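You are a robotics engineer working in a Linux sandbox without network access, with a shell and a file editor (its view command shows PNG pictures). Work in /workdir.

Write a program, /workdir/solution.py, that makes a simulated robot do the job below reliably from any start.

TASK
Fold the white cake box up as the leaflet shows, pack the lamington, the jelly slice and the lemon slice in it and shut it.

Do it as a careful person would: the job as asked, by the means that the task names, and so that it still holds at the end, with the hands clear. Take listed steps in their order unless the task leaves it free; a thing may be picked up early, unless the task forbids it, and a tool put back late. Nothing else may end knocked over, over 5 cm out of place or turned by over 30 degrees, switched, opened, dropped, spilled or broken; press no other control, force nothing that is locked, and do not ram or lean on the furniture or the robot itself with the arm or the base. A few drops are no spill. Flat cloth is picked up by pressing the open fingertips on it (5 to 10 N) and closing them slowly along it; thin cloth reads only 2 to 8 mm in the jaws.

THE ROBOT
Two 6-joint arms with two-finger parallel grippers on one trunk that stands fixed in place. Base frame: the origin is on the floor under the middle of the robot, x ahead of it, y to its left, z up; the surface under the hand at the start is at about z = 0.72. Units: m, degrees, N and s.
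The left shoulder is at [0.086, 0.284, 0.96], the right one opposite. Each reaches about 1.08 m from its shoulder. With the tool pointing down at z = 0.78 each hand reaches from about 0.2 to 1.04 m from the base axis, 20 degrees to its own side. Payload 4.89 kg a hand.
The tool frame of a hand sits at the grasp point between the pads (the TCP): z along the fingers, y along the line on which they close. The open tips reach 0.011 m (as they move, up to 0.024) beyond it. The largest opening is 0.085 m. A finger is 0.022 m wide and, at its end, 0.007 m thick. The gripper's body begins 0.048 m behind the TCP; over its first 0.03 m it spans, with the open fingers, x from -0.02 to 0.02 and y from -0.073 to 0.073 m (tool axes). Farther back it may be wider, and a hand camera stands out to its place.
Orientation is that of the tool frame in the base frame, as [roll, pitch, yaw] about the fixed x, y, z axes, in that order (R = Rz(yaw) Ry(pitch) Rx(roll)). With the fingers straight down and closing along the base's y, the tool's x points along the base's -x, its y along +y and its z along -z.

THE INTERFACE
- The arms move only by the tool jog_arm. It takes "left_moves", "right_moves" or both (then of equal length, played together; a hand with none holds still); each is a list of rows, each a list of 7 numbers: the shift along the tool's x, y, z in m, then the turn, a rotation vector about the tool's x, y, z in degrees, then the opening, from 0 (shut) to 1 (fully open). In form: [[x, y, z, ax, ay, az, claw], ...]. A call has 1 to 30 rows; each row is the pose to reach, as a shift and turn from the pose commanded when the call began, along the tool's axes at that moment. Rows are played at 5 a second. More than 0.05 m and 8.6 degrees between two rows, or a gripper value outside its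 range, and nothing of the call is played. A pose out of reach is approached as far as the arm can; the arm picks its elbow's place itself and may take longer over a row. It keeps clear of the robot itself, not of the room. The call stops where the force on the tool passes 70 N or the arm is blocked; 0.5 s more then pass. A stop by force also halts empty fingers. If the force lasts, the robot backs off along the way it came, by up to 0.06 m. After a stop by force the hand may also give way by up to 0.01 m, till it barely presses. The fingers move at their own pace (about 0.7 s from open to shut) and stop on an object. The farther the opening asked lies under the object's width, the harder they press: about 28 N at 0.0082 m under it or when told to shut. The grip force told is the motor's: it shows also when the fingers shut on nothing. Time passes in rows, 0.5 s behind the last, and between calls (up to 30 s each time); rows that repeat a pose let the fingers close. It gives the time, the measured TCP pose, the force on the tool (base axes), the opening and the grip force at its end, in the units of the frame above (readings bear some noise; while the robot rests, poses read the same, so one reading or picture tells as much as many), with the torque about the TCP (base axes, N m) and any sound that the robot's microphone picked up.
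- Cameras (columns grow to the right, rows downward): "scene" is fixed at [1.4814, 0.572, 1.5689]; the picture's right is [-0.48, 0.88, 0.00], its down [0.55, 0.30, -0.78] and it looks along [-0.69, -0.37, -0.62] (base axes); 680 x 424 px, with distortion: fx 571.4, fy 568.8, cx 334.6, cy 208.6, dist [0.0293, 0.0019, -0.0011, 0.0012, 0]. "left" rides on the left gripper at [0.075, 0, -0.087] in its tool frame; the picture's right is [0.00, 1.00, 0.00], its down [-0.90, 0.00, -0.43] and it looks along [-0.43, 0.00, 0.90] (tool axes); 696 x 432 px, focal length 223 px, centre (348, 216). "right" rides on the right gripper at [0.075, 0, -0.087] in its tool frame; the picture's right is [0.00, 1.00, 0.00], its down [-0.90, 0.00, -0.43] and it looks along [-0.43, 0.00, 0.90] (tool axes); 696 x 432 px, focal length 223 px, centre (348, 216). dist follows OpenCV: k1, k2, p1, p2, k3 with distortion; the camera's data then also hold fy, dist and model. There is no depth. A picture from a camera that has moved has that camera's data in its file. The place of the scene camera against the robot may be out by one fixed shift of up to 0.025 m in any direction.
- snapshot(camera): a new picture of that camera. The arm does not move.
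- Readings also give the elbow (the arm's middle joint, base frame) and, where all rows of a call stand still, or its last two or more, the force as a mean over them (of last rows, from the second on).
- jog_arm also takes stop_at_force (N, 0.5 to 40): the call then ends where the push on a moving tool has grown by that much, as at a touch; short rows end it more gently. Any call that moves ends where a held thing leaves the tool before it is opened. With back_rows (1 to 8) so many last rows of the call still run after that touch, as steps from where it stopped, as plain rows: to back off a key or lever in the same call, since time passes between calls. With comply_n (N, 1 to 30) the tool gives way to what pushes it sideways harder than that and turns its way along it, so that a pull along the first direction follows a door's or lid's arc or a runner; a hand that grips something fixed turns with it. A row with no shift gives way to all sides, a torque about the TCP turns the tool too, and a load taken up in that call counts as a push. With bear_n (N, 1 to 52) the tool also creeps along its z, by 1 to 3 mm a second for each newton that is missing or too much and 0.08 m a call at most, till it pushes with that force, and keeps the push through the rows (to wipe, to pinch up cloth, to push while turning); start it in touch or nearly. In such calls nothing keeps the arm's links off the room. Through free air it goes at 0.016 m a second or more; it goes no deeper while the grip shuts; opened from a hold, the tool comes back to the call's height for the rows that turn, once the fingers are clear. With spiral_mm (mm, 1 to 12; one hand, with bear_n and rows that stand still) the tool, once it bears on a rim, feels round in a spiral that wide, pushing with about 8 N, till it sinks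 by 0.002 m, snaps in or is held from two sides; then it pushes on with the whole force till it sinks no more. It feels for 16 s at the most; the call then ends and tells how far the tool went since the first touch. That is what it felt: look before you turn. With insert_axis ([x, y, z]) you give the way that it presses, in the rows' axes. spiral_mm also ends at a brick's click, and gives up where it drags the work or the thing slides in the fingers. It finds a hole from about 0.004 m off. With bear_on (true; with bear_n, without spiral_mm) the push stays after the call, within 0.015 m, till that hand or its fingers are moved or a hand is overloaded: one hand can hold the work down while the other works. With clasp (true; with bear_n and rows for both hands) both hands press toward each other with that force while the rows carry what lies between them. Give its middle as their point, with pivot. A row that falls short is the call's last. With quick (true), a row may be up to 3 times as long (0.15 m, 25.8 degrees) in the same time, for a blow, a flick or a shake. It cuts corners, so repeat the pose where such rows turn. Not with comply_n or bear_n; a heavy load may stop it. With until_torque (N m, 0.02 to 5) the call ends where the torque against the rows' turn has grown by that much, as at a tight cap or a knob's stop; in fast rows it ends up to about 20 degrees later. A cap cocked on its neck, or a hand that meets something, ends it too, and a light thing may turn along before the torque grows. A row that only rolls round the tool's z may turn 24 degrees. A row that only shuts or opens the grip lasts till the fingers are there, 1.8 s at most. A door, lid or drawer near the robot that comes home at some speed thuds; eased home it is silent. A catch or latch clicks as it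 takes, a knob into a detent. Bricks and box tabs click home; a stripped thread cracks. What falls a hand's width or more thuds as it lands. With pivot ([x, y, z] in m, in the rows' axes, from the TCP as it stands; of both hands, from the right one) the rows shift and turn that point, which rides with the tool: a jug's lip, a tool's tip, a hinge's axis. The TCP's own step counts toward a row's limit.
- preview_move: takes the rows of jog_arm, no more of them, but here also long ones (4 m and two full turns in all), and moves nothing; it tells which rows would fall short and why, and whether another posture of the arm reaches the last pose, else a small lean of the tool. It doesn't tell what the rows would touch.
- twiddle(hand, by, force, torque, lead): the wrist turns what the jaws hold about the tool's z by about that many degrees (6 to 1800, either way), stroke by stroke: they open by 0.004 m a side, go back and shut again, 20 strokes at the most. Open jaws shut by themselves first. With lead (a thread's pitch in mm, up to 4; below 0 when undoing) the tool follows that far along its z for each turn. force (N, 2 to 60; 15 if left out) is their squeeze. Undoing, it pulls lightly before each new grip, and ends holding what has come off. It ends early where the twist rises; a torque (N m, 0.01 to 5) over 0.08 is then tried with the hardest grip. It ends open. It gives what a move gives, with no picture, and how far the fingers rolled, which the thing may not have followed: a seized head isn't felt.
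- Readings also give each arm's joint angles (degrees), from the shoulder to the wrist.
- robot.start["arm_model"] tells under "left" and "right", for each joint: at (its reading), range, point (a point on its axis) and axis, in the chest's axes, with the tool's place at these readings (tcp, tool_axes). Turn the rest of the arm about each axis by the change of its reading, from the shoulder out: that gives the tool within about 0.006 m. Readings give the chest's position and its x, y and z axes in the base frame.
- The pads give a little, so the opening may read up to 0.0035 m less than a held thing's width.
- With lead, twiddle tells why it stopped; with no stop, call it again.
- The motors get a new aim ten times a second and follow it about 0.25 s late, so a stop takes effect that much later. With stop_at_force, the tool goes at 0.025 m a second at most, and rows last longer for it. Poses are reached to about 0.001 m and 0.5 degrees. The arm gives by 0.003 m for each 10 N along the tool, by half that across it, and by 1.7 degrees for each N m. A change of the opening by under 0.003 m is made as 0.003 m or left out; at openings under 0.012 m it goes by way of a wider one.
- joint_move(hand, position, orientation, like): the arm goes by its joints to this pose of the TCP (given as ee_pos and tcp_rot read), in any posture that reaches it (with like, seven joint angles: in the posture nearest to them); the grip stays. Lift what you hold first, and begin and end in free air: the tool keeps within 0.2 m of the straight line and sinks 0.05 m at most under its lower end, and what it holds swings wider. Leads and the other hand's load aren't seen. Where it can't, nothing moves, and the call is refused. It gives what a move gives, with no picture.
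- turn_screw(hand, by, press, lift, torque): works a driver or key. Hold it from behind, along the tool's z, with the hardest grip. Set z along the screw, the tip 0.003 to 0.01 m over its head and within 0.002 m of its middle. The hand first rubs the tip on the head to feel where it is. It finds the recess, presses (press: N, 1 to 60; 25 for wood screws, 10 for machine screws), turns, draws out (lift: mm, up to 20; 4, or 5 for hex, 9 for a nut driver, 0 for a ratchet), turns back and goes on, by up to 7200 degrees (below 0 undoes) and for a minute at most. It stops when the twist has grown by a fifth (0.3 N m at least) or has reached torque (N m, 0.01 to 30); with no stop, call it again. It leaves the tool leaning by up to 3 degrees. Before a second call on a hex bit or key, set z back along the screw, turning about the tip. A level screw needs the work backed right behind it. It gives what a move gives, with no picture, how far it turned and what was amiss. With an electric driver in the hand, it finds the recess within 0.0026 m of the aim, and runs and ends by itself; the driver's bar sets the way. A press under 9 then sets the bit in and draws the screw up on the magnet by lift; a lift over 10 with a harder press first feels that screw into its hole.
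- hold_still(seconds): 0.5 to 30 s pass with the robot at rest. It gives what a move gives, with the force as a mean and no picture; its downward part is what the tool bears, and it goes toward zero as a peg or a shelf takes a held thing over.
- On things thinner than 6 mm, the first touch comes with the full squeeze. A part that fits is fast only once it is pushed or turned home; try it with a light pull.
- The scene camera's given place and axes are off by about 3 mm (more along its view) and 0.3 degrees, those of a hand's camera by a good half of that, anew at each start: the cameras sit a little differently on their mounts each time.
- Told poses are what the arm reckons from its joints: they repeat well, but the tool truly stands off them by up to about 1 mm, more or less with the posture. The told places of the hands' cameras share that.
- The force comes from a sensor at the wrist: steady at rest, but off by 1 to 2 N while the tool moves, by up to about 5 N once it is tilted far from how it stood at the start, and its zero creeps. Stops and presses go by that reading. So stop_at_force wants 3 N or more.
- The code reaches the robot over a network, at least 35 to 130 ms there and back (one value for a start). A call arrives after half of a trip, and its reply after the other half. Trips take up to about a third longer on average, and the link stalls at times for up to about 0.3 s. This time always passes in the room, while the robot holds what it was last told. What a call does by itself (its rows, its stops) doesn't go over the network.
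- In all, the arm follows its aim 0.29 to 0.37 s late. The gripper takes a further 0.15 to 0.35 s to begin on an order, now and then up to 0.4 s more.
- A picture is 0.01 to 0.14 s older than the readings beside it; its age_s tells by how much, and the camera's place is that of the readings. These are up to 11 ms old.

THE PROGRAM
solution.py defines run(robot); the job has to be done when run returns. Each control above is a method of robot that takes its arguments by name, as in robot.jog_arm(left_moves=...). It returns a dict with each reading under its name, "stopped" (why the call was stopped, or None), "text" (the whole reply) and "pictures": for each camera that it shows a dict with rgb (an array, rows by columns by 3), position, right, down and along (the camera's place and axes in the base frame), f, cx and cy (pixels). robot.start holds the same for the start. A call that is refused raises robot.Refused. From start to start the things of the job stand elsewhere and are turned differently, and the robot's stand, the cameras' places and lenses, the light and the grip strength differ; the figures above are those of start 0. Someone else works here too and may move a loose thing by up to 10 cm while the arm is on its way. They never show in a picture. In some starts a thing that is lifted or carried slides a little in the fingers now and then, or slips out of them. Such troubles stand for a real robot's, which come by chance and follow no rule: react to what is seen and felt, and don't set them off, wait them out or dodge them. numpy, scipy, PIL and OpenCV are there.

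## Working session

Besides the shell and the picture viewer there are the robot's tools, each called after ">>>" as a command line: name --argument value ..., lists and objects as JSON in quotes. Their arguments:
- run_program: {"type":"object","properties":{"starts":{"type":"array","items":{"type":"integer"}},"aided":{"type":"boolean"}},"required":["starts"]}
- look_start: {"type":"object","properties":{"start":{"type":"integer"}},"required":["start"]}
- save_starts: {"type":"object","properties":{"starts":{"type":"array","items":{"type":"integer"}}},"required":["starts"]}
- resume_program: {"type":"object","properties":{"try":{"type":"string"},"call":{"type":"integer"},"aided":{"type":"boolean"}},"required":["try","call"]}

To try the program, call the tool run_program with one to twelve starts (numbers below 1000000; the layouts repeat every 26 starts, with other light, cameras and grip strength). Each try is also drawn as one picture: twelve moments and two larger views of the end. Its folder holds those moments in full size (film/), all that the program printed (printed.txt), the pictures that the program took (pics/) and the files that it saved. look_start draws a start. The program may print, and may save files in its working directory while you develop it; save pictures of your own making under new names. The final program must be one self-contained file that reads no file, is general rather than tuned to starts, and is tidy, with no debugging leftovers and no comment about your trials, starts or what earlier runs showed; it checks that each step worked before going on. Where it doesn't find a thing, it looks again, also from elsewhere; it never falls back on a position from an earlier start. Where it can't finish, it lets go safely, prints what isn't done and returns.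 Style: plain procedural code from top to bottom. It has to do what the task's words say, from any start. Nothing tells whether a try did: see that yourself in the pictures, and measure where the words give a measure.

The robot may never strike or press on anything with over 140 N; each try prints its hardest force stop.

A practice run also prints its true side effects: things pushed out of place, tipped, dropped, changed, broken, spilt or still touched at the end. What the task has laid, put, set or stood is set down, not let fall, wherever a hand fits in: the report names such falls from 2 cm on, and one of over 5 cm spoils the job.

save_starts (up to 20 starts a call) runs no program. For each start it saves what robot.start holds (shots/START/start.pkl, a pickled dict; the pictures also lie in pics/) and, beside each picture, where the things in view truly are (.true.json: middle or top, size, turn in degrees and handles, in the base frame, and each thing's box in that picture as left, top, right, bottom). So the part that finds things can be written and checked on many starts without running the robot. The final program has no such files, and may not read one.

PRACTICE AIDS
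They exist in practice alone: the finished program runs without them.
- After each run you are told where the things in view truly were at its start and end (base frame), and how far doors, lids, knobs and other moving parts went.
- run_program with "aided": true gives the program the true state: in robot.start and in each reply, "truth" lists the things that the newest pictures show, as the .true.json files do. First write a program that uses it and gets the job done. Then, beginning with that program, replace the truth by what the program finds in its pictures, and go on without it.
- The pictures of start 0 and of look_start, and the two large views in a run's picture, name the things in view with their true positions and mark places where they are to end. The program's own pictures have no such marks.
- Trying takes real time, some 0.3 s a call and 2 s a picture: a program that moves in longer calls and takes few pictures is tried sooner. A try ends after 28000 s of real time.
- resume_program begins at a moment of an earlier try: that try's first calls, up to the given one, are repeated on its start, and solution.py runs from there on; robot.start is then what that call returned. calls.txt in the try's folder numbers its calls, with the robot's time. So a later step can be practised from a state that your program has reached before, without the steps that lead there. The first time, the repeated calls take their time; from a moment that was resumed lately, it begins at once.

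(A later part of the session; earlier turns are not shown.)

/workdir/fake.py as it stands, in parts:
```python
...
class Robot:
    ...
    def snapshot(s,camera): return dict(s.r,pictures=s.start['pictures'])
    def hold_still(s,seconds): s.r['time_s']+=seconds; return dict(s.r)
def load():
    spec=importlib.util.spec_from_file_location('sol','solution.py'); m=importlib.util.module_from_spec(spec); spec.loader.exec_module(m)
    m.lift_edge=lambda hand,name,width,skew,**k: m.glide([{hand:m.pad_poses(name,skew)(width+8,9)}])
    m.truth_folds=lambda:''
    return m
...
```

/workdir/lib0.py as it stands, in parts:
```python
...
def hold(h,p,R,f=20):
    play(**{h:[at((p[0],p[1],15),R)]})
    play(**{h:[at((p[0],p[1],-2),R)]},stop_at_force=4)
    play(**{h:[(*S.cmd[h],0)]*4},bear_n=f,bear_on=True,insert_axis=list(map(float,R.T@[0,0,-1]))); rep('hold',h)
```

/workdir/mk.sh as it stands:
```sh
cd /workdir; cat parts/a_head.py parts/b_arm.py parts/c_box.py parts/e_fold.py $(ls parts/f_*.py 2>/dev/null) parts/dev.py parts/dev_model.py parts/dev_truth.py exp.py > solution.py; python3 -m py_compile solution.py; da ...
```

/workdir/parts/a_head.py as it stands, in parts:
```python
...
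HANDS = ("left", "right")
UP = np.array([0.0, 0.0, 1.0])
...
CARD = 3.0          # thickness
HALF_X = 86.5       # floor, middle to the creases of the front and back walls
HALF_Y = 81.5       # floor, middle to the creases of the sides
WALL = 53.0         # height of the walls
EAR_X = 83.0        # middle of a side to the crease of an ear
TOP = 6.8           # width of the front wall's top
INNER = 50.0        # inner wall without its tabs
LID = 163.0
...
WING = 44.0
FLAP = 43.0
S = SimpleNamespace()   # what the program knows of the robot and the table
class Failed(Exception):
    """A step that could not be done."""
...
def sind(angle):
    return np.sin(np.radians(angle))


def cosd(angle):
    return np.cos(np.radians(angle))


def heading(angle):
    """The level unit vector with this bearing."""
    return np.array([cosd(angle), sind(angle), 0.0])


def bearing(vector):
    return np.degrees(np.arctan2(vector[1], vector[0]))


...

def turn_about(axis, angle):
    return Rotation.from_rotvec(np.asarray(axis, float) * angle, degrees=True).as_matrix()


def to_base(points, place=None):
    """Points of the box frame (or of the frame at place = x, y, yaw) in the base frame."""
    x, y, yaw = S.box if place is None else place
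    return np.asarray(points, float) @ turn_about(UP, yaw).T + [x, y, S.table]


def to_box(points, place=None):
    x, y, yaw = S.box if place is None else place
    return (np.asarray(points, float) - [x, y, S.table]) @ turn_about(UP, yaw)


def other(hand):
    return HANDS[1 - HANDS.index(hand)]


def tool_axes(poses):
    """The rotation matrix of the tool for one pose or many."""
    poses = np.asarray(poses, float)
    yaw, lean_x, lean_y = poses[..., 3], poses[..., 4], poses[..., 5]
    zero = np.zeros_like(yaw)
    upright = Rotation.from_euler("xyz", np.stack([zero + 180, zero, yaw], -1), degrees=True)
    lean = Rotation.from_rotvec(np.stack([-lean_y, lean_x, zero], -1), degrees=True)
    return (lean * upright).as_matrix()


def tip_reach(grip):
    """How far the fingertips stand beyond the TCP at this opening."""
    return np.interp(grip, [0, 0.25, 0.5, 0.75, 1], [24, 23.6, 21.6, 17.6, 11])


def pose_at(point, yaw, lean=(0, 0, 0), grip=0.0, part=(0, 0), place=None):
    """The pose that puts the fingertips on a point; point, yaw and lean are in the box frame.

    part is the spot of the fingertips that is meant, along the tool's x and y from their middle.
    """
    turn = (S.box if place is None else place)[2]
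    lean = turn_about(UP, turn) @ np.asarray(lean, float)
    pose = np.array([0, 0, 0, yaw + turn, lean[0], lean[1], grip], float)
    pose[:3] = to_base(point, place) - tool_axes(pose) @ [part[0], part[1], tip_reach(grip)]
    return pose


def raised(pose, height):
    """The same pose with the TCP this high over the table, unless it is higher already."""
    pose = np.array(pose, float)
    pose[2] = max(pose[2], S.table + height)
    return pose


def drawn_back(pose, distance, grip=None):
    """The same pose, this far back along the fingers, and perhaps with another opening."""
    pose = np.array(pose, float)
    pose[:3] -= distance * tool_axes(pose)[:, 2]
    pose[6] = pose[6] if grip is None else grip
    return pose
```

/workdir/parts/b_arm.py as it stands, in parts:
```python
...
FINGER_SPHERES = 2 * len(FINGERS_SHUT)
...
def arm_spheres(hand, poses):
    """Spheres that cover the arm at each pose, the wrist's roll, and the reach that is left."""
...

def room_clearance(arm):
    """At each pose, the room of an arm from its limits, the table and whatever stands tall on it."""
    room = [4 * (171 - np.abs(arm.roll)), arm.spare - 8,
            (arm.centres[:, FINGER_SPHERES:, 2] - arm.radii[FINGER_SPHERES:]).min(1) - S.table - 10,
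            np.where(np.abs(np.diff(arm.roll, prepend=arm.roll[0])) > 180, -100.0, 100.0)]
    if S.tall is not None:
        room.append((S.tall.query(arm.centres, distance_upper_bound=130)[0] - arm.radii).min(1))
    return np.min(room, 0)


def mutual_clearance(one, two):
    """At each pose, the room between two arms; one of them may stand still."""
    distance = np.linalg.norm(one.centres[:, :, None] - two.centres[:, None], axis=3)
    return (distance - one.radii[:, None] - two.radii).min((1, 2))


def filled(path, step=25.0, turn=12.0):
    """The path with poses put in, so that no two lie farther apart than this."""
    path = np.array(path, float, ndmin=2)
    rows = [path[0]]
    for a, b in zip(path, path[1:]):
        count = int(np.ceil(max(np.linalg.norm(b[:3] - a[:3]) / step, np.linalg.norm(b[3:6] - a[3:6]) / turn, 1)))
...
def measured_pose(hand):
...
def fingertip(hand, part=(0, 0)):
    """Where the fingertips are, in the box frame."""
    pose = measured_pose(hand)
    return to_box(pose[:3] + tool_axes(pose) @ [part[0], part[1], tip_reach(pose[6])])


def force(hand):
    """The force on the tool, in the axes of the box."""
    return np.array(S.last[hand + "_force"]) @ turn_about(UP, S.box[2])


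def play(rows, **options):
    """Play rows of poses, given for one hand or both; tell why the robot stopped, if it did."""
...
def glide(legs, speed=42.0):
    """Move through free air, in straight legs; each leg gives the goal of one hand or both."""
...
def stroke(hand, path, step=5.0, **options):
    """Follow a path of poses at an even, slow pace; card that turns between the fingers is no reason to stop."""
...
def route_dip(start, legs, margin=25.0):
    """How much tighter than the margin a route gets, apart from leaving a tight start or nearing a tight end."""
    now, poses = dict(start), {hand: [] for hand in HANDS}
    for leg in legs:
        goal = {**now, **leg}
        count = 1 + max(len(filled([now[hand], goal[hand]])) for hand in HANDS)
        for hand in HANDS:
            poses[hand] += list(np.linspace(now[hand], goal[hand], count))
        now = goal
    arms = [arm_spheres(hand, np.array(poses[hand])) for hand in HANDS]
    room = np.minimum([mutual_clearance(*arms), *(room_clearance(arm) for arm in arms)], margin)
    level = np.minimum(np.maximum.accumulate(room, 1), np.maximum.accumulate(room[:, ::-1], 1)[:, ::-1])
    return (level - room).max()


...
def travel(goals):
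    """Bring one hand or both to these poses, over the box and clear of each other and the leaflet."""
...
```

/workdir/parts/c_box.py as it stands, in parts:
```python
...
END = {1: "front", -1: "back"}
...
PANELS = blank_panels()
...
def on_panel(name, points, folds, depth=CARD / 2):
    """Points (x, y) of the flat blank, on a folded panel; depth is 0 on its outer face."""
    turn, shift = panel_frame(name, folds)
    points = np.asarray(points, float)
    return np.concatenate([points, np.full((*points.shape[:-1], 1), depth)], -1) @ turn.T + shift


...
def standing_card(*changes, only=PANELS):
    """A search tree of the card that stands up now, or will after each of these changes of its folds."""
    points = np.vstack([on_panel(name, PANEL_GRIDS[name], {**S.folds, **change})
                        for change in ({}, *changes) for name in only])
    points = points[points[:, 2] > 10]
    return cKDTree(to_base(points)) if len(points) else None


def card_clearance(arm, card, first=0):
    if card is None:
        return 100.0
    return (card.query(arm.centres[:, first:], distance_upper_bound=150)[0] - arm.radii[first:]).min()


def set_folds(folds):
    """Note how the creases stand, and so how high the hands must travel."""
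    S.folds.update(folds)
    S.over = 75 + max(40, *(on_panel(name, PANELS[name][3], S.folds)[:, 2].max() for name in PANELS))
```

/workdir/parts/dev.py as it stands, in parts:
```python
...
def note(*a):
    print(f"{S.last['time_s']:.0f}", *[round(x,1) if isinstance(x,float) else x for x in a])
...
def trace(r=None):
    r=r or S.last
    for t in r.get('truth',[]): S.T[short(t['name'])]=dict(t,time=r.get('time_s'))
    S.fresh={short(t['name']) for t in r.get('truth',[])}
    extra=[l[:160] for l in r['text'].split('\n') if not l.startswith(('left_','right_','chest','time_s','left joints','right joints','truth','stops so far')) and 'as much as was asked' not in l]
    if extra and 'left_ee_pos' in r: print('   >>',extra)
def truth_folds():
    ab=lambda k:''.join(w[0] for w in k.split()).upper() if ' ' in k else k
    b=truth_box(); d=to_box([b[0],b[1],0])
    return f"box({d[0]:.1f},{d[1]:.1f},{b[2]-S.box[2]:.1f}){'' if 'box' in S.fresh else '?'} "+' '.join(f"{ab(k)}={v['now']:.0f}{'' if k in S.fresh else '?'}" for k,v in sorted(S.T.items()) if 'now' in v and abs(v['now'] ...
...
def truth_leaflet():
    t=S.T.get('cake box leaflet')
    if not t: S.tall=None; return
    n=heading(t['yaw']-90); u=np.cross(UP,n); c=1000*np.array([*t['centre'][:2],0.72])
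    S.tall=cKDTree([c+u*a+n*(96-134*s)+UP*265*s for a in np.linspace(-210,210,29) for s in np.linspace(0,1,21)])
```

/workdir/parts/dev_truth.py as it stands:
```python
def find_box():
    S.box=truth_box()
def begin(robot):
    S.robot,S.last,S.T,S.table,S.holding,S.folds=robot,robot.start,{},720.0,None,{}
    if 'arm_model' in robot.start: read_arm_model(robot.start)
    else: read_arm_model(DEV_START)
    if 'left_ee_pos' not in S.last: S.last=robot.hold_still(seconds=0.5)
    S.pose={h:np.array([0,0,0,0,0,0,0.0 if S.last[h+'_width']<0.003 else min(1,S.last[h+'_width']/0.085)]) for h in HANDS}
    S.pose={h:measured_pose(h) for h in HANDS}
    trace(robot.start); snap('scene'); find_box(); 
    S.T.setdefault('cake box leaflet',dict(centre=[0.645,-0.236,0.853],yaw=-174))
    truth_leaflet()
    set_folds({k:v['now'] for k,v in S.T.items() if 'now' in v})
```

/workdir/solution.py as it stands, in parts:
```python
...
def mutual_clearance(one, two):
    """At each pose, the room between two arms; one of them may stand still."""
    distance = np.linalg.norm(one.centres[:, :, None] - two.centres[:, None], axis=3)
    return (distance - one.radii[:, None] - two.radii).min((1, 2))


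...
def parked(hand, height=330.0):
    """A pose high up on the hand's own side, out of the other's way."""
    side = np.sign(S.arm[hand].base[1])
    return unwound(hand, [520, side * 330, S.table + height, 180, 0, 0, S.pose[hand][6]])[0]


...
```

```bash
cd /workdir
python3 - <<'EOF'
p='parts/b_arm.py'; s=open(p).read()
i=s.index('def room_clearance'); j=s.index('def mutual_clearance')
s=s[:i]+'''def room_clearance(arm):
    """At each pose, the room of an arm from its limits, the table and whatever else stands on it."""
    room = [4 * (171 - np.abs(arm.roll)), arm.spare - 8,
            (arm.centres[:, FINGER_SPHERES:, 2] - arm.radii[FINGER_SPHERES:]).min(1) - S.table - 10]
    return np.min(room + [clearance(arm, thing) for thing in S.obstacles.values()], 0)


def path_clearance(arm):
    """The same along a path, on which the wrist cannot roll through its stop."""
    return np.where(np.abs(np.diff(arm.roll, prepend=arm.roll[0])) > 180, -100.0, room_clearance(arm))


def clearance(arm, tree, first=0):
    """At each pose, the room between an arm (from this sphere on) and the points of a search tree."""
    if tree is None:
        return np.full(len(arm.centres), 100.0)
    distance = tree.query(arm.centres[:, first:], distance_upper_bound=100)[0]
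    return (np.minimum(distance, 100) - arm.radii[first:]).min(1)


'''+s[j:]
s=s.replace("*(room_clearance(arm) for arm in arms)], margin)","*(path_clearance(arm) for arm in arms)], margin)")
open(p,'w').write(s)
p='parts/c_box.py'; s=open(p).read()
i=s.index('def card_clearance'); j=s.index('def set_folds')
s=s[:i]+s[j:]
open(p,'w').write(s)
EOF
cat > parts/e_fold.py <<'EOF'


# ---------------------------------------------------------------- one hand holds, the other works

def presses(spots):
    """Ways to press on one of these spots (cost, x, y) of the card: the cost, and the pose with its way out."""
    leans = [(0, way) for way in range(0, 180, 45)] + [(lean, way) for lean in (12, 22, 32) for way in range(0, 360, 45)]
    rows = np.array([(cost + 0.15 * lean, x, y, CARD + 0.2 * lean, way + flip, *(lean * heading(way)))
                     for cost, x, y in spots for lean, way in leans for flip in (0, 180)])
    poses = pose_at(rows[:, 1:4], rows[:, 4], rows[:, 5:])
    return rows[:, 0], np.stack([poses, raised(poses, 90)], 1)


def usable_holds(hand, holds, card):
    """The holds that this hand has room for, the best first, with the spheres of its arm."""
    costs, poses = holds
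    arm = arm_spheres(hand, poses.reshape(-1, 7))
    room = np.minimum(room_clearance(arm), clearance(arm, card) + 10).reshape(len(poses), -1).min(1).clip(max=25)
    order = [k for k in np.argsort(costs - room) if room[k] > 3]
    return costs[order], room[order], poses[order, 0], arm.centres[::poses.shape[1]][order]


def gaps(arm, others):
    """The room between an arm in all of its poses and each of many standing arms."""
    middle = others.mean((0, 1))
    a, b = (arm.centres - middle).reshape(-1, 3).astype(np.float32), (others - middle).reshape(-1, 3).astype(np.float32)
    distance = np.sqrt(np.maximum((a * a).sum(1)[:, None] + (b * b).sum(1) - 2 * a @ b.T, 0))
    nearest = (distance - np.tile(arm.radii, len(arm.centres)).astype(np.float32)[:, None]).min(0)
    return (nearest.reshape(len(others), -1) - arm.radii).min(1)


def choose_hands(job, enough=np.inf):
    """Share out a job (ways to work, holds, card to keep off) for the most room, or just enough; None if there is none."""
    ways, holds, card = job
    best = None
    for worker in HANDS:
        usable = None
        for cost, style, path in ways:
            poses = filled([raised(path[0], S.over), *path], 40, 30)
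            arm = arm_spheres(worker, poses[np.linspace(0, len(poses) - 1, min(len(poses), 16)).astype(int)])
            own_room = min(path_clearance(arm).min(), 25)
            if own_room <= 0 or own_room < enough < np.inf:
                continue
            costs, rooms, poses, spheres = usable = usable or usable_holds(other(worker), holds, card)
            for k in range(0, len(costs), 16):
                part = slice(k, k + 16)
                room = np.minimum(rooms[part], own_room)
                if best and (room - costs[part]).max() - cost <= best.score and enough == np.inf:
                    continue
                room = np.minimum(room, gaps(arm, spheres[part]))
                score = np.where(room > 0, room - (costs[part] + cost if enough == np.inf else 0), -np.inf)
                if score.max() > (best.score if best else -np.inf):
                    best = SimpleNamespace(score=score.max(), worker=worker, holder=other(worker), style=style,
                                           start=path[0], hold=poses[part][score.argmax()])
                if best and best.score >= enough:
                    return best
    return best


def press(hand, pose, push):
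    """From just over the card, come down on it at this pose and keep bearing on it."""
    stroke(hand, [pose + [0, 0, 5, 0, 0, 0, 0]])
    if not stroke(hand, [pose - [0, 0, 6, 0, 0, 0, 0]], step=2.0, stop_at_force=4):
        raise Failed("the holding hand found no card")
    down = tool_axes(S.pose[hand]).T @ -UP
    play({hand: [S.pose[hand]] * 4}, bear_n=push, bear_on=True, insert_axis=down.tolist())
    S.holding = hand


def let_go():
    """Lift the holding hand off the card."""
    if S.holding:
        hand, S.holding = S.holding, None
        stroke(hand, [S.pose[hand] + [0, 0, rise, 0, 0, 0, 0] for rise in (10, 16, 30)], step=8.0)
        S.pose[hand] = measured_pose(hand)


def set_up(name, push):
    """Bring the hands to the job on a panel, with one of them holding the box down; give the other and its style."""
    choice = choose_hands(JOBS[name](name))
    if choice is None:
        raise Failed("the hands have no room at the box")
    note(name, "choice", round(choice.score), choice.worker, choice.style, "hold", to_box(choice.hold[:3]).round(), (choice.hold[3] - S.box[2]).round(), choice.hold[4:6].round())
    travel({choice.holder: choice.hold + [0, 0, 20, 0, 0, 0, 0], choice.worker: raised(choice.start, S.over)})
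    press(choice.holder, choice.hold, push)
    find_box()
    return choice.worker, choice.style


def dwell(seconds):
    S.last = S.robot.hold_still(seconds=seconds)
    trace()


# ---------------------------------------------------------------- raising a flat panel

JAW = 85.0          # the widest opening
FINGER = 12.0       # thickness of a finger with the block behind its pad

# Card springs back by about two fifths, so each crease is bent well past the angle that it is to keep.
# For each panel: its width, the angle to bend it to, the seconds to keep it there, and where to hold the blank.
FLAT = {"flap": (FLAP, 122, 3, [(0, -185, 0), (2, -200, 0), (1, -185, 25), (1, -185, -25), (3, -150, 0)])}
for sy in SIDE:
    FLAT[f"{SIDE[sy]} side"] = (WALL, 152, 5, [(0, 0, -sy * 45), (2, 0, -sy * 30), (3, 30, -sy * 45), (3, -30, -sy * 45)])
    FLAT[f"{SIDE[sy]} wing"] = (WING, 158, 5, [(0, -225, -sy * 40), (2, -225, -sy * 25), (1, -195, -sy * 40), (1, -255, -sy * 40)])


def pad_poses(name, skew, along=0.0):
    """A maker of poses for work across the crease of a panel, with the fingers closing across it.

    It takes the distance out from the crease and the height of the lower edge of the outer finger's pad,
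    the gap between the pads, and the outward lean of the wrist.
    """
    _, crease, outward, _ = PANELS[name]

    def pad(distance, height, gap=66.0, lean=3.5):
        point = np.array([*crease, height]) + distance * heading(outward) + along * heading(outward + 90)
        return pose_at(point, outward + skew, lean * heading(outward), gap / JAW, (0, gap / 2 * sind(skew)))
    return pad


def lift_edge(hand, name, width, skew, squeeze=15.0, clear=6.0):
    """Press the pad on the edge of a flat panel, lift it by friction till its crease takes a set, and get under it."""
    pad, out = pad_poses(name, skew), heading(PANELS[name][2])
    for _ in range(3):
        glide([{hand: pad(width + clear, 9)}])
        if not stroke(hand, [pad(width + clear, -5)], step=2.0, stop_at_force=3):
            raise Failed("no table under the lifting hand")
        low = fingertip(hand, (0, 33 * sind(skew)))[2] - 0.4
        rest = force(hand) @ out
        reach = width - squeeze / 2.8
        for _ in range(3):
            stroke(hand, [pad(reach, low)] * 2, step=2.5)
            missing = squeeze - (force(hand) @ out - rest)
            note("  edge", low, reach - width, fingertip(hand, (0, 33 * sind(skew))), force(hand))
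            if abs(missing) < 3.0:
                break
            reach -= np.clip(missing / 2.6, -3, 4)
        stroke(hand, [pad(reach * cosd(a), low + (width + reach) / 2 * sind(a)) for a in np.linspace(0, 40, 7)])
        held = force(hand) @ out - rest > 3.0
        note("  lifted", held, force(hand), truth_folds())
        stroke(hand, [pad(width + 1, width * 0.62), pad(width + 8, width * 0.45), pad(width + 8, 9)], step=8.0)
        if held:
            return
    raise Failed(f"the edge of the {name} slipped off the pad")


def bend_paths(name, skew, lean):
    """The ways of a pad that takes a panel at its lifted edge and pushes it over, and comes away again."""
    width, angle = FLAT[name][:2]
    pad, below = pad_poses(name, skew), width * 0.2
    path = [pad(width + 6, 1.8)]
    for a in (14, 25, 37, 50, 63, 76):
        tilt = np.interp(a, [30, 80], [3.5, lean])
        height = max(1.8, CARD / 2 * (1 - cosd(a)) + width * sind(a) - below)
        on_edge = width * cosd(a) + CARD / 2 * sind(a) - below * np.tan(np.radians(tilt)) - 1.0
        on_face = (height - CARD / 2) / np.tan(np.radians(a)) + CARD / 2 / sind(a)
        path.append(pad(max(on_edge, on_face), height, np.interp(a, [35, 80], [66, 32]), tilt))
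    radius = width - below
    path += [pad(radius * cosd(a) + CARD / 2 * sind(a), CARD / 2 * (1 - cosd(a)) + radius * sind(a), 32, lean)
             for a in np.linspace(90, angle, 7)]
    return path, [*path[:6:-1], pad(25, width - 8, 60, lean), pad(28, width + 25, 60, lean)]


def flat_job(name):
    ways = [(0.1 * abs(lean - 12), (skew, lean), sum(bend_paths(name, skew, lean), []))
            for lean in (12, 4, 20) for skew in (90, -90)]
    return ways, presses(FLAT[name][3]), standing_card({name: 90}, {name: FLAT[name][1]})


def fold_flat_panel(name):
    """Raise a panel that lies on the table and keep it bent well past upright, so that it stays standing."""
    width, angle, seconds, _ = FLAT[name]
    hand, (skew, lean) = set_up(name, 35)
    lift_edge(hand, name, width, skew)
    over, away = bend_paths(name, skew, lean)
    stroke(hand, over)
    dwell(seconds)
    note("  pushed", force(hand), truth_folds())
    stroke(hand, away, step=12.0)
    let_go()
    set_folds({name: 0.62 * (angle - 15)})


# ---------------------------------------------------------------- the ears

EARS = {f"{SIDE[sy]} {END[sx]} ear": (sx, sy) for sx in END for sy in SIDE}


def ear_paths(name, yaw, lean):
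    """The fingertip's way round the crease of an ear, from outside till the ear is bent far in, and its way out."""
    sx, sy = EARS[name]
    stand = S.folds[f"{SIDE[sy]} side"]
    centre = np.array([sx * EAR_X, sy * (HALF_Y + 12 / np.tan(np.radians(stand))), 13.0])
    path = []
    for a in np.linspace(S.folds.get(name, 0.0) - 18, 157, 13):
        along, ahead = np.array([sx * cosd(a), -sy * sind(a), 0]), np.array([-sx * sind(a), -sy * cosd(a), 0])
        skew = bearing(ahead) - yaw
        tip = centre + 42 * along - (CARD / 2 + 11 * abs(cosd(skew)) + FINGER * abs(sind(skew))) * ahead
        if not path:
            path.append(pose_at(tip - 18 * ahead, yaw, -lean * ahead))
        path.append(pose_at(tip, yaw, -lean * ahead))
    return path, [*path[-2:-9:-1], raised(path[-8], 110)]


def ear_job(name):
    sx, sy = EARS[name]
    ways = [(cost + yaw % 90 / 30, (yaw, lean), sum(ear_paths(name, yaw, lean), []))
            for cost, lean in ((0, 12), (4, 4)) for yaw in range(0, 360, 45)]
    spots = [(0, -sx * x, -sy * y) for x, y in ((30, 30), (40, 0), (0, 35), (45, 40), (-20, 45), (50, -30))]
    return ways, presses(spots), standing_card({name: 90})


def fold_ear(name):
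    hand, style = set_up(name, 25)
    inward, away = ear_paths(name, *style)
    glide([{hand: inward[0]}])
    stroke(hand, inward, step=7.0)
    dwell(3)
    note("  ear", force(hand), truth_folds())
    stroke(hand, away, step=10.0)
    let_go()
    set_folds({name: 88})


# ---------------------------------------------------------------- the front wall

def on_inner_wall(wall, top, inner, radius):
    """A point of the inner wall's outer face at these folds, as distance from the front crease and height."""
    folds = {"front wall": wall, "wall top": top, "inner wall": inner}
    x, _, z = on_panel("inner wall", (HALF_X + WALL + TOP + radius, 0), folds, 0)
    return np.array([x - HALF_X, z])


def roll_paths(skew):
    """The ways of the fingers that crease the front wall's top, raise the wall, turn the inner wall down and pinch it home."""
    pad = pad_poses("front wall", skew)
    crease = [pad(WALL + TOP + INNER + 6, 1.8)]
    crease += [pad(*on_inner_wall(*folds, INNER) - [2, 8.5]) for folds in
               ((0, 8, 6), (6, 13, 9), (12, 21, 12), (17, 32, 13), (18, 45, 14), (15, 60, 14))]
    crease += [pad(*on_inner_wall(*folds, radius)) for *folds, radius in
               ((9, 78, 14, 42), (3, 98, 14, 41), (0, 118, 14, 39), (0, 138, 14, 37), (0, 150, 14, 37))]
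    rise = [pad(WALL + 11, 1.8, 72)]
    rise += [pad(56 * cosd(a) + 2.5 * sind(a), max(1.8, 56 * sind(a) - 9), gap, lean) for a, gap, lean in
             ((14, 72, 3), (25, 72, 3), (37, 76, 5), (50, 80, 12), (62, 82, 22), (75, 82, 33), (86, 82, 42))]
    rise += [pad(5, 47, 54, 42)]
    down = []
    for fold, lean in ((-35, 39), (-20, 29), (-5, 18), (15, 6), (30, 0), (45, 0)):
        distance, height = on_inner_wall(90, 90, fold, 37)
        down.append(pad(2, height - (2 - distance) * np.tan(np.radians(lean)), (2 - distance) / cosd(lean), lean))
    pinch = [pad(2 + min(0, gap - 10) / 2, height, gap, 0) for height, gap in
             ((20, 40), (13, 36), (9, 31), (7, 27), (7, 22), (7.5, 18), (8, 14), (8.5, 10), (9, 6), (10, 0))]
    return crease, rise, down, pinch


def roll_job(name):
    ways = [(0, skew, sum(roll_paths(skew), [])) for skew in (90, -90)]
    return ways, presses([(0, -50, 0), (2, -35, 0), (1, -45, 20), (1, -45, -20), (2, -40, 40), (2, -40, -40)]), standing_card()


def roll_front_wall(name):
    """Raise the front wall and roll the inner wall down over the ears, till its tabs click into the floor."""
    def show(tag):
        note(tag, fingertip(hand, (0, S.last[hand + "_width"] * 500 * sind(skew))), force(hand), round(S.last[hand + "_width"] * 1000), truth_folds())

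    hand, skew = set_up(name, 35)
    pad = pad_poses("front wall", skew)
    lift_edge(hand, "inner wall", INNER, skew)
    crease = roll_paths(skew)[0]
    stroke(hand, crease)
    dwell(3)
    show("  crease")
    stroke(hand, [*crease[:6:-1], pad(WALL + 30, 35), pad(WALL + 25, 12)], step=12.0)
    show("  creased")
    set_folds({"wall top": 84, "inner wall": 5})
    find_box()
    lift_edge(hand, "front wall", WALL + 4, skew, squeeze=13.0, clear=12.0)
    _, rise, down, pinch = roll_paths(skew)
    for part in (rise[:-1], rise[-1:] * 3, down, pinch[:5], pinch[5:] + pinch[-1:] * 2):
        stroke(hand, part, step=4.0)
        show("  roll")
    stroke(hand, [pad(-3, 5, 0, 0)] * 2)
    show("  pinch")
    stroke(hand, [pad(11.6, 17, 30, 0)] * 3)
    stroke(hand, [pad(11.6, 75, 30, 0)], step=10.0)
    let_go()
    set_folds({"front wall": 90, "wall top": 85, "inner wall": 95, "left side": 90, "right side": 90, "left front ear": 90, "right front ear": 90})
EOF
cat > parts/f_lid.py <<'EOF'


# ---------------------------------------------------------------- the lid

NOSE_X = -HALF_X - WALL - LID


def flap_grip(wall, lid, flap, yaw, gap=0.0, depth=18.0):
    """The pose that has the flap between the pads at these folds, with their ends this far from its crease."""
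    point = on_panel("flap", (NOSE_X - depth, 0), {"back wall": wall, "lid": lid, "flap": flap})
    taut = np.array([-cosd(wall), 0, sind(wall)])
    return pose_at(point + taut, yaw, (wall + lid + flap - 90, 0, 0), gap / JAW)


def raising_paths(yaw):
    """The ways of the fingers onto the flap, up with it, and back to let it go."""
    flap = S.folds["flap"]
    onto = [flap_grip(0, 0, flap, yaw, 28, 60), flap_grip(0, 0, flap, yaw, 28)]
    up = [flap_grip(wall, lid, flap - unbent, yaw) for wall, lid, unbent in
          ((0, 0, 0), (8, 2, 0), (18, 2, 0), (28, 2, 0), (38, 2, 0), (48, 2, 0), (58, 2, 4), (68, 2, 8), (79, 2, 13), (90, 3, 18))]
    return onto, up, [flap_grip(48, 2, flap, yaw, 40), flap_grip(48, 2, flap, yaw, 40, 60)]


def raising_job(name):
    ways = [(0, yaw, sum(raising_paths(yaw), [])) for yaw in (90, -90)]
    return ways, presses([(0, 30, 0), (0, 30, 30), (0, 30, -30), (1, 10, 0)]), standing_card({name: 45}, {name: 90, "lid": 8})


def raise_back_wall(name):
    """Take the flap and draw the lid and the back wall upright, so that the wall's crease is made."""
    hand, yaw = set_up(name, 25)
    onto, up, off = raising_paths(yaw)
    glide([{hand: onto[0]}])
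    stroke(hand, onto[1:], step=10.0)
    stroke(hand, up[:1] * 4)
    stroke(hand, up[1:], step=12.0)
    note("  raise", force(hand), S.last[hand + "_width"] * 1000, truth_folds())
    dwell(4)
    stroke(hand, up[-2:4:-1], step=15.0)
    stroke(hand, off[:1] * 3)
    stroke(hand, off[1:], step=12.0)
    let_go()
    set_folds({name: 36})


def on_lid(wall, lid, back=0.0):
    """The lid's outer face, this far back from its nose, as distance out from the back crease and height."""
    x, _, z = on_panel("lid", (NOSE_X + back, 0), {"back wall": wall, "lid": lid}, 0)
    return np.array([-HALF_X - x, z])


def shutting_paths(skew, along):
    """The ways of the fingers that push the lid over, tuck its flap in, and bring it down."""
    pad = pad_poses("back wall", skew, along)
    rest = S.folds["back wall"]
    over = [pad(*on_lid(rest, 0) + [30, -14], 80, 10)]
    over += [pad(*on_lid(wall, lid) - [2.5, 14], 80, 10) for wall, lid in zip(np.linspace(rest, 90, 7), (0, 1, 2, 2, 3, 4, 5))]
    over += [pad(*on_lid(90, lid, 30), 80, lean) for lid, lean in ((6, 10), (15, 8), (25, 8), (35, 8), (46, 10), (57, 12))]
    tuck = [pad(*on_lid(90, 58, 30), 52, 12)]
    for lid, flap in ((60, 72), (63, 86), (66, 100), (70, 110), (73, 114), (77.5, 110)):
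        rear = on_lid(90, lid, 30)
        x, _, z = on_panel("flap", (NOSE_X - 22, 0), {"back wall": 90, "lid": lid, "flap": flap}, 0)
        span = rear - [-HALF_X - x, z]
        tuck.append(pad(*rear, np.linalg.norm(span), -bearing(span)))
    down = [pad(*on_lid(90, lid, 29), gap, lean) for lid, gap, lean in
            ((78.5, 38, -22), (80, 46, -12), (83, 56, -2), (88, 66, 4), (91, 66, 6))]
    return over, tuck, down


def shutting_job(name):
    """The lid is worked near its middle, while the other hand presses on the front wall's top near a corner."""
    ways = [(0.3 * abs(along), (skew, along), sum(shutting_paths(skew, along), []))
            for along in (0, 12, -12, 24, -24) for skew in (90, -90)]
    rows = np.array([(0.1 * lean, HALF_X + 6.5, sy * 62, WALL + CARD + 7 * sind(lean), yaw, ahead, sy * lean, 0)
                     for sy in SIDE for yaw in (0, 180) for lean in (30, 37, 44) for ahead in (0, 8)])
    poses = pose_at(rows[:, 1:4], rows[:, 4], rows[:, 5:])
    card = standing_card(*({"back wall": 90, "lid": lid} for lid in range(0, 70, 10)), only=("lid", "flap", "left wing", "right wing"))
    return ways, (rows[:, 0], np.stack([poses, poses + [0, 0, 30, 0, 0, 0, 0]], 1)), card


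def shut_lid(name):
    """Bring the lid over with its wings inside the sides, tuck the flap in behind the front wall and press it home."""
    hand, style = set_up(name, 30)
    over, tuck, down = shutting_paths(*style)
    glide([{hand: over[0]}])
    stroke(hand, over[1:], step=10.0)
    note("  over", force(hand), truth_folds())
    stroke(hand, tuck[:1] * 2)
    stroke(hand, tuck[1:])
    note("  tuck", force(hand), truth_folds())
    stroke(hand, down)
    dwell(4)
    note("  down", force(hand), truth_folds())
    stroke(hand, [raised(down[-1], 150)], step=10.0)
    let_go()
    set_folds({"back wall": 90, "lid": 90, "flap": 88})


# ---------------------------------------------------------------- the leaflet's steps

# Each step: the panel that it moves, its planner, its worker, and how the creases stand after it.
STEPS = [
    *((f"{side} side", flat_job, fold_flat_panel, {f"{side} side": 84}) for side in SIDE.values()),
    *((ear, ear_job, fold_ear, {ear: 88}) for ear in EARS),
    ("inner wall", roll_job, roll_front_wall, {"front wall": 90, "wall top": 85, "inner wall": 95, "left side": 90, "right side": 90}),
    *((f"{side} wing", flat_job, fold_flat_panel, {f"{side} wing": 91}) for side in SIDE.values()),
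    ("flap", flat_job, fold_flat_panel, {"flap": 66}),
    ("back wall", raising_job, raise_back_wall, {"back wall": 36}),
    ("lid", shutting_job, shut_lid, {"back wall": 90, "lid": 90, "flap": 88}),
]
JOBS = {name: job for name, job, _, _ in STEPS}
EOF
python3 - <<'EOF'
p='parts/a_head.py'; s=open(p).read()
i=s.index('def pose_at'); j=s.index('def drawn_back')
s=s[:i]+'''def pose_at(point, yaw, lean=(0, 0, 0), grip=0.0, part=(0, 0), place=None):
    """The pose that puts the fingertips on a point (or many such); point, yaw and lean are in the box frame.

    part is the spot of the fingertips that is meant, along the tool's x and y from their middle.
    """
    turn = (S.box if place is None else place)[2]
    pose = np.zeros((*np.shape(yaw), 7))
    pose[..., 3], pose[..., 6] = np.add(yaw, turn), grip
    pose[..., 4:6] = (np.asarray(lean, float) @ turn_about(UP, turn).T)[..., :2]
    pose[..., :3] = to_base(point, place) - tool_axes(pose) @ [part[0], part[1], tip_reach(grip)]
    return pose


def raised(pose, height):
    """The same pose with the TCP this high over the table, unless it is higher already."""
    pose = np.array(pose, float)
    pose[..., 2] = np.maximum(pose[..., 2], S.table + height)
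    return pose


'''+s[j:]
i=s.index('def turn_about'); j=s.index('def to_base')
s=s[:i]+'''def turn_about(axis, angle):
    return cv2.Rodrigues(np.asarray(axis, float) * np.radians(angle))[0]


'''+s[j:]
i=s.index('def tool_axes'); j=s.index('def tip_reach')
s=s[:i]+'''def tool_axes(poses):
    """The rotation matrix of the tool for one pose or many."""
    poses = np.asarray(poses, float)
    axes = [turn_about((-lean_y, lean_x, 0), 1) @ turn_about(UP, yaw) * [1, -1, -1]
            for yaw, lean_x, lean_y in poses.reshape(-1, 7)[:, 3:6]]
    return np.reshape(axes, (*poses.shape[:-1], 3, 3))


'''+s[j:]
open(p,'w').write(s)
p='parts/dev.py'; s=open(p).read()
s=s.replace("if not t: S.tall=None; return","S.obstacles={}\n    if not t: return")
s=s.replace("    S.tall=cKDTree([c+u*a+n*(96-134*s)+UP*265*s for a in np.linspace(-210,210,29) for s in np.linspace(0,1,21)])",
"""    S.obstacles['leaflet']=cKDTree([c+u*a+n*(96-134*s)+UP*265*s for a in np.linspace(-210,210,29) for s in np.linspace(0,1,21)])
    if 'lamington' in S.T and 'lemon slice' in S.T:
        a,b=(1000*np.array(S.T[k]['centre']) for k in ('lamington','lemon slice')); c=(a+b)/2; c[2]=720; u=heading(bearing(a-b)); v=np.cross(UP,u)
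        S.obstacles['board']=cKDTree([c+u*i+v*j+UP*10 for i in np.linspace(-120,120,25) for j in np.linspace(-50,50,11)]+[c+u*i+v*j+UP*36 for i in np.linspace(-95,95,20) for j in np.linspace(-35,35,8)])""")
open(p,'w').write(s)
EOF
cat > tmp/feas.py <<'EOF'
import sys; sys.path.insert(0,'.')
import fake, numpy as np, time
from multiprocessing import Pool
m=fake.load(); S=m.S
def scores(enough=15):
    S.folds={}; m.set_folds({}); out=[]
    for name,job,_,after in m.STEPS:
        c=m.choose_hands(job(name),enough); out.append('  - ' if c is None else f"{c.worker[0]}{c.score:3.0f}"); m.set_folds(after)
    return out
def one(n):
    r=fake.Robot(n); m.begin(r); t=time.time(); o=scores()
    return f"{n:2d} {str(S.box.round()):20s} {' '.join(o)} {time.time()-t:.1f}s"
if __name__=='__main__':
    print(' '*24,' '.join(f"{''.join(w[0] for w in s[0].split()):4s}" for s in m.STEPS))
    for l in Pool(4).map(one,[i for i in range(26) if i!=17]): print(l)
EOF
nproc; sh mk.sh; OMP_NUM_THREADS=1 python3 tmp/feas.py
```

```text
2
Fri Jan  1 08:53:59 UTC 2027
                         ls   rs   lfe  rfe  lbe  rbe  iw   lw   rw   f    bw   l   
 0 [630. 129.  21.]     l 20 r 14 l 22 l 15 l 16 r 20 l 20 l 23 l 14 l 16 l 14 l 11 4.4s
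 1 [637.  49. -32.]     l 25 r 14 l 25 l 12 l 22 l 17 r 18 l 23 r 17 l 22   -    -  3.8s
 2 [620.  78.  13.]     l 21 l  9 l 24 l 15 l 22 l 16 l 19 l 23 l 14 l 16 l  3   -  2.7s
 3 [667.   8. -43.]     l 16 r 14 l 25 l  7 l 15 l 17 r 20 l 23 r 15 l 22   -    -  4.2s
 4 [721. 145. -74.]     l 19 r 14   -  r 21 l 23 l 16   -  l 23   -  l 25 l 22   -  3.5s
 5 [617. 148.  15.]     l 19 r 14 l 19 l 15 l 23 l 16 l 20 l 21 r 17 l 16 l 14 l 12 4.1s
 6 [ 679. -128.    3.]  l 20   -  l 18   -  l 19   -    -  l 21 r 17 l 16 r 14 r 12 3.2s
 7 [747. 223. -27.]     l 20 r 14 l 24 l  8 l 20 r 16   -  l 21 r 15 l 25   -    -  3.5s
 8 [685.  86. -85.]     l 19 r 14 r 17   -  l 21 l 16 l  6 l 23 l 17 l 25 l 21   -  4.9s
 9 [ 807. -166.   66.]    -    -    -    -    -    -    -    -    -    -    -    -  1.3s
10 [744. -10. -73.]     l 16 r 13   -    -  l 15 l 17   -  l 23 l 17 l 20   -    -  2.7s
11 [ 766. -252. -256.]    -    -    -    -    -    -    -    -    -    -    -    -  1.4s
12 [630. 122.   8.]     l 18 l  9 l 25 l 15 l 23 l 16 l 19 l 17 l  5 l 16 l 12   -  2.6s
13 [ 807. -226.   44.]    -    -    -    -    -    -    -    -    -    -    -    -  1.4s
14 [680.  43. -13.]     l 20   -  l 25 l 25 l 22 l 16   -  l 23 r 14 l 22 l  9 r 12 2.7s
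15 [ 834. -195.   65.]    -    -    -    -    -    -    -    -    -    -    -    -  1.4s
16 [671.  44. -30.]     l 25 r  9 l 20 l 14 l 22 l 16   -  l 21 r 17 l 22   -    -  4.0s
18 [ 866. -181.   66.]    -    -    -    -    -    -    -    -    -    -    -    -  1.3s
19 [ 765. -241.   45.]    -    -    -    -    -    -    -    -    -    -    -    -  1.4s
20 [582.  28. -67.]     l 19 r 14 r 18 r 25 l 15 l 17 l  6 l 21 l 17 l 22 l 21 l 12 5.5s
21 [ 700. -149.   74.]    -    -    -    -    -    -    -    -    -    -    -    -  1.6s
22 [609. -41. -11.]     l 20   -  l 19 l 24 l 23 l 19 r 20 l 23 r 17 l 22 r 14 r 12 3.3s
23 [650. 108.  32.]     l 25 r 14 l 22 l 15 l 20   -  l 20 l 17 l 14 l 24   -  l 12 3.7s
24 [755.  82. -20.]     l 20   -    -    -  l 16 l 12   -  l 21 r 17 l 22   -    -  2.0s
25 [503.  59.  33.]     l 25 r 14 l 22 l 15 l 20 r 17 l 20 l 23 r 17 l 24   -  r 12 2.9s
```

```bash
cd /workdir && python3 - <<'EOF'
import json
for n in [i for i in range(26) if i!=17]:
    T={}
    for c in ('scene','left','right'):
        for t in json.load(open(f'shots/{n}/pics/000_{c}.true.json'))['things']:
            if 'white cake box' not in t['name'] and t['name'] not in ('lamington','jelly slice','lemon slice'): T[t['name']]=(t.get('centre'),t.get('yaw'),c)
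    print(n,T)
EOF
```

```text
0 {'cake box leaflet': ([0.645, -0.236, 0.853], -174.0, 'right')}
1 {'cake box leaflet': ([0.653, -0.267, 0.853], -173.0, 'right'), 'dusting cloth': ([0.822, -0.562, 0.773], None, 'right')}
2 {'cake box leaflet': ([0.623, -0.217, 0.853], -170.0, 'right')}
3 {'cake box leaflet': ([0.616, -0.332, 0.853], 179.0, 'right')}
4 {'cake box leaflet': ([0.659, -0.255, 0.853], -180.0, 'right')}
5 {'cake box leaflet': ([0.696, -0.281, 0.853], -179.0, 'right')}
6 {'cake box leaflet': ([0.724, -0.395, 0.853], 179.0, 'right')}
7 {'cake box leaflet': ([0.726, -0.176, 0.853], -176.0, 'right')}
8 {'cake box leaflet': ([0.658, -0.242, 0.853], -177.0, 'right')}
9 {'small serving board': ([0.833, 0.16, 0.725], 110.0, 'right')}
10 {'cake box leaflet': ([0.65, -0.347, 0.853], 180.0, 'right')}
11 {'small serving board': ([0.778, 0.23, 0.725], 53.0, 'right')}
12 {'cake box leaflet': ([0.579, -0.179, 0.853], -174.0, 'right')}
13 {}
14 {'cake box leaflet': ([0.623, -0.246, 0.853], 180.0, 'right')}
15 {}
16 {'cake box leaflet': ([0.631, -0.282, 0.853], 177.0, 'right')}
18 {'small serving board': ([0.811, 0.167, 0.725], 163.0, 'right')}
19 {}
20 {'cake box leaflet': ([0.769, -0.249, 0.853], -164.0, 'right')}
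21 {}
22 {'cake box leaflet': ([0.604, -0.352, 0.853], 178.0, 'right')}
23 {'cake box leaflet': ([0.638, -0.253, 0.853], 179.0, 'right')}
24 {'cake box leaflet': ([0.794, -0.207, 0.853], 179.0, 'right')}
25 {'cake box leaflet': ([0.743, -0.255, 0.853], -170.0, 'right')}
```

```bash
cd /workdir && python3 - <<'EOF'
import pickle,numpy as np
from PIL import Image
a=[pickle.load(open(f'runs/003_start0/top{i}.pkl','rb'))['pictures']['left']['rgb'] for i in (0,2)]
b=[np.array(Image.open(f).convert('RGB')) for f in ('runs/032_start0/pics/309_right.png','shots/9/pics/000_right.png','shots/13/pics/000_left.png','shots/8/pics/000_left.png')]
a+=b
Image.fromarray(np.vstack([np.hstack(a[i:i+2]) for i in (0,2,4)])).save('tmp/m.png')
EOF
```

```text
(no output)
```

View /workdir/tmp/m.png

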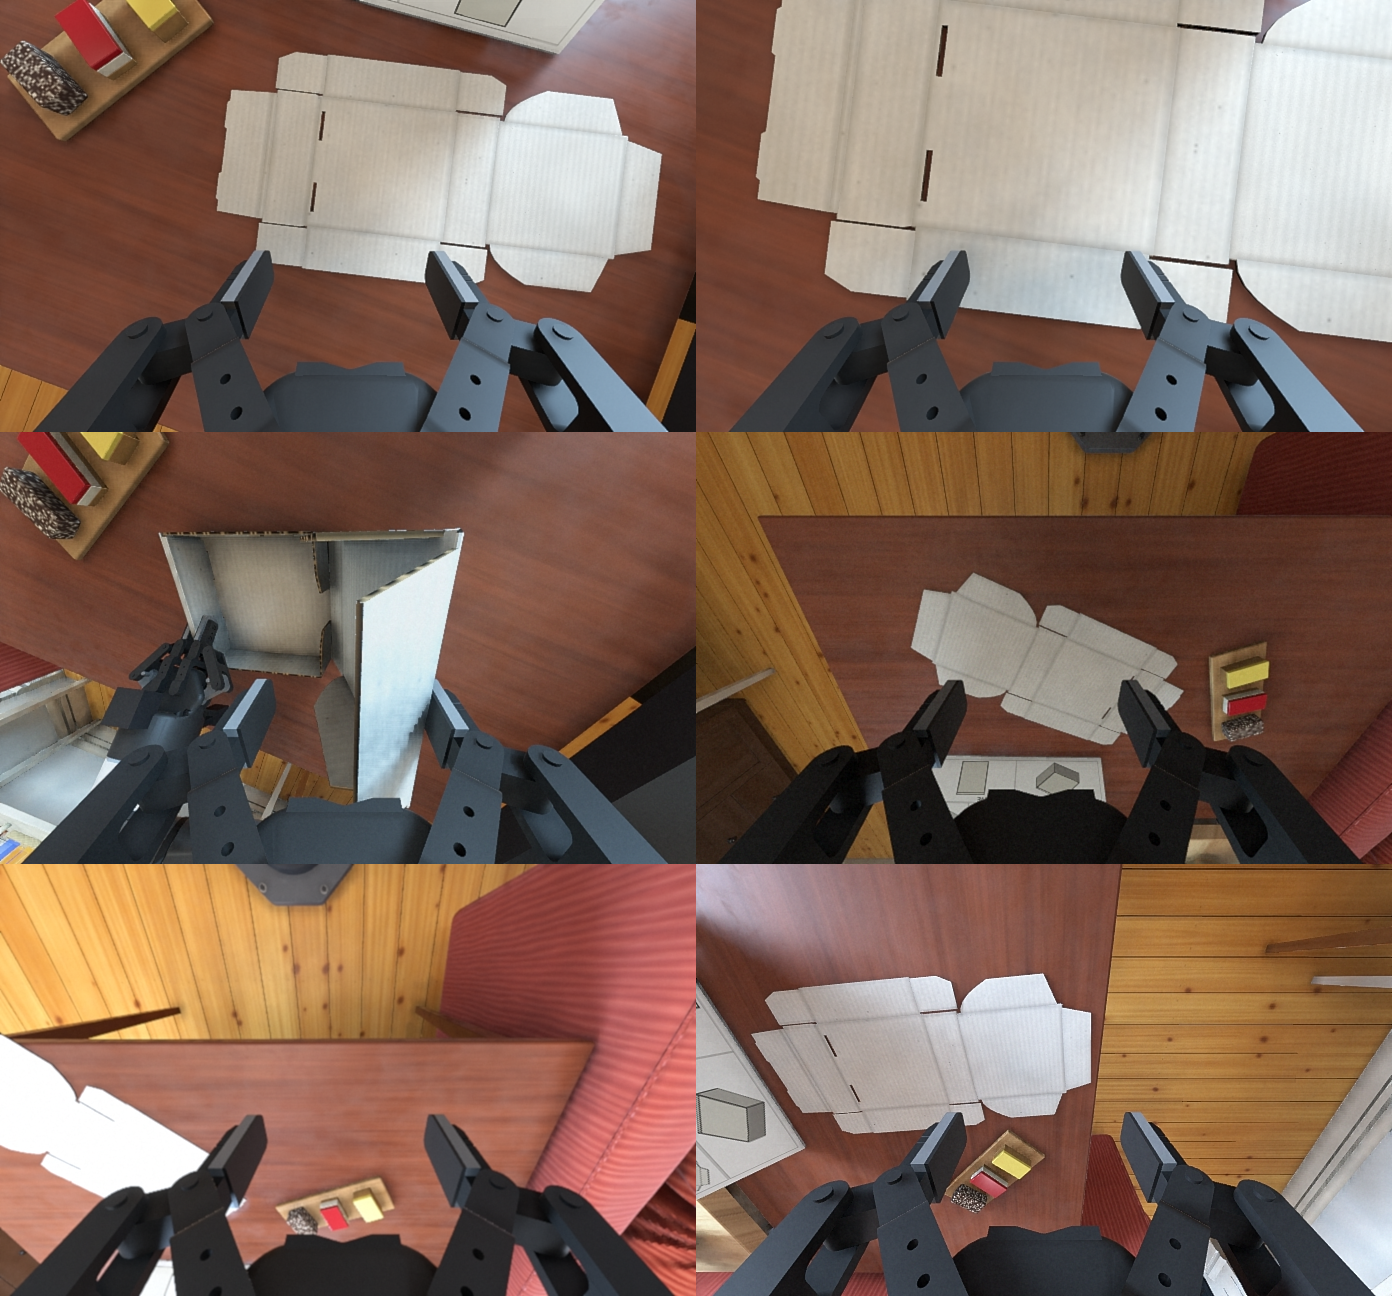

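```bash
cd /workdir && cat >> parts/dev.py <<'EOF'
def keep(tag,cams):
    """dev: save pictures with everything needed offline"""
    S.kept=getattr(S,'kept',0)+1
    rec=dict(tag=tag,last={k:v for k,v in S.last.items() if k not in('pictures','truth')},pose={h:S.pose[h].copy() for h in HANDS},folds=dict(S.folds),box=np.array(getattr(S,'box',[0,0,0])),pics={},truth={})
    for c in cams:
        r=S.robot.snapshot(camera=c); trace(r); p=dict(r['pictures'][c]); p['rgb']=cv2.imencode('.png',p['rgb'])[1]; rec['pics'][c]=p; rec['truth'][c]=r.get('truth',[])
    pickle.dump(rec,open(f'keep{S.kept:03d}.pkl','wb'))
EOF
python3 - <<'EOF'
p='parts/dev_truth.py'; s=open(p).read()
s=s.replace("    S.T.setdefault('cake box leaflet',dict(centre=[0.645,-0.236,0.853],yaw=-174))\n","    if 'arm_model' not in robot.start: S.T.setdefault('cake box leaflet',dict(centre=[0.645,-0.236,0.853],yaw=-174))\n")
open(p,'w').write(s)
EOF
cat > exp.py <<'EOF'
def viewpoint(hand,target,yaw,height):
    best=None
    for back in (0,60,120,180,240):
      for lean in (0,12,24,36):
        u=heading(bearing(S.arm[hand].base-target))
        pose=np.array([*(target[:2]+u[:2]*back),S.table+height,yaw,*(lean*u[:2]),0.0]); pose[:3]+=heading(yaw)*-10
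        if room_clearance(arm_spheres(hand,pose)).min()>30 and mutual_clearance(arm_spheres(hand,pose),arm_spheres(other(hand),S.pose[other(hand)])).min()>30: return pose
def run(robot):
    begin(robot)
    glide([{h:np.r_[raised(S.pose[h],340)[:6],0] for h in HANDS}])
    for k,(x,y,yaw,lean) in enumerate(((450,260,180,0),(620,260,90,0),(620,260,270,0),(760,230,180,-15))):
        goal={h:np.array([x,s*y,S.table+340,s*yaw,lean,0,0.0]) for h,s in zip(HANDS,(1,-1))}
        glide([goal]); keep('survey',['left','right']+(['scene'] if k in(0,) else []))
    truth_leaflet()
    if 'leaflet' not in S.obstacles: S.obstacles['leaflet']=cKDTree([(x,y,z) for x in (1030,1100) for y in range(-600,400,20) for z in range(720,990,20)])
    travel({h:parked(h) for h in HANDS}); keep('parked',['scene'])
    for h in HANDS:
        for yaw in (90,180,270):
            p=viewpoint(h,to_base([-60,0,0]),yaw,170)
            if p is not None: travel({h:p}); keep('low',[h])
        if h=='left':
            c=1000*np.array(S.T['jelly slice']['centre'])
            for yaw in (90,180,270):
                p=viewpoint(h,c,yaw,150)
                if p is not None: travel({h:p}); keep('cakes',[h])
        travel({h:parked(h)})
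EOF
sh mk.sh; cd tmp && ln -sfn ../shots shots && cp ../solution.py . && python3 ../fake.py 0 9 22 | grep -v "dip 0.0"; rm -f keep*.pkl
```

```text
46 travel dip 2.5 3
56 travel dip 1.6 3
start 0 calls 17 sim 59.5 cpu 0.3470299243927002
start 9 calls 17 sim 60.5 cpu 0.31891345977783203
start 22 calls 17 sim 60.1 cpu 0.3381681442260742
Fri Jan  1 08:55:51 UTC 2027
```

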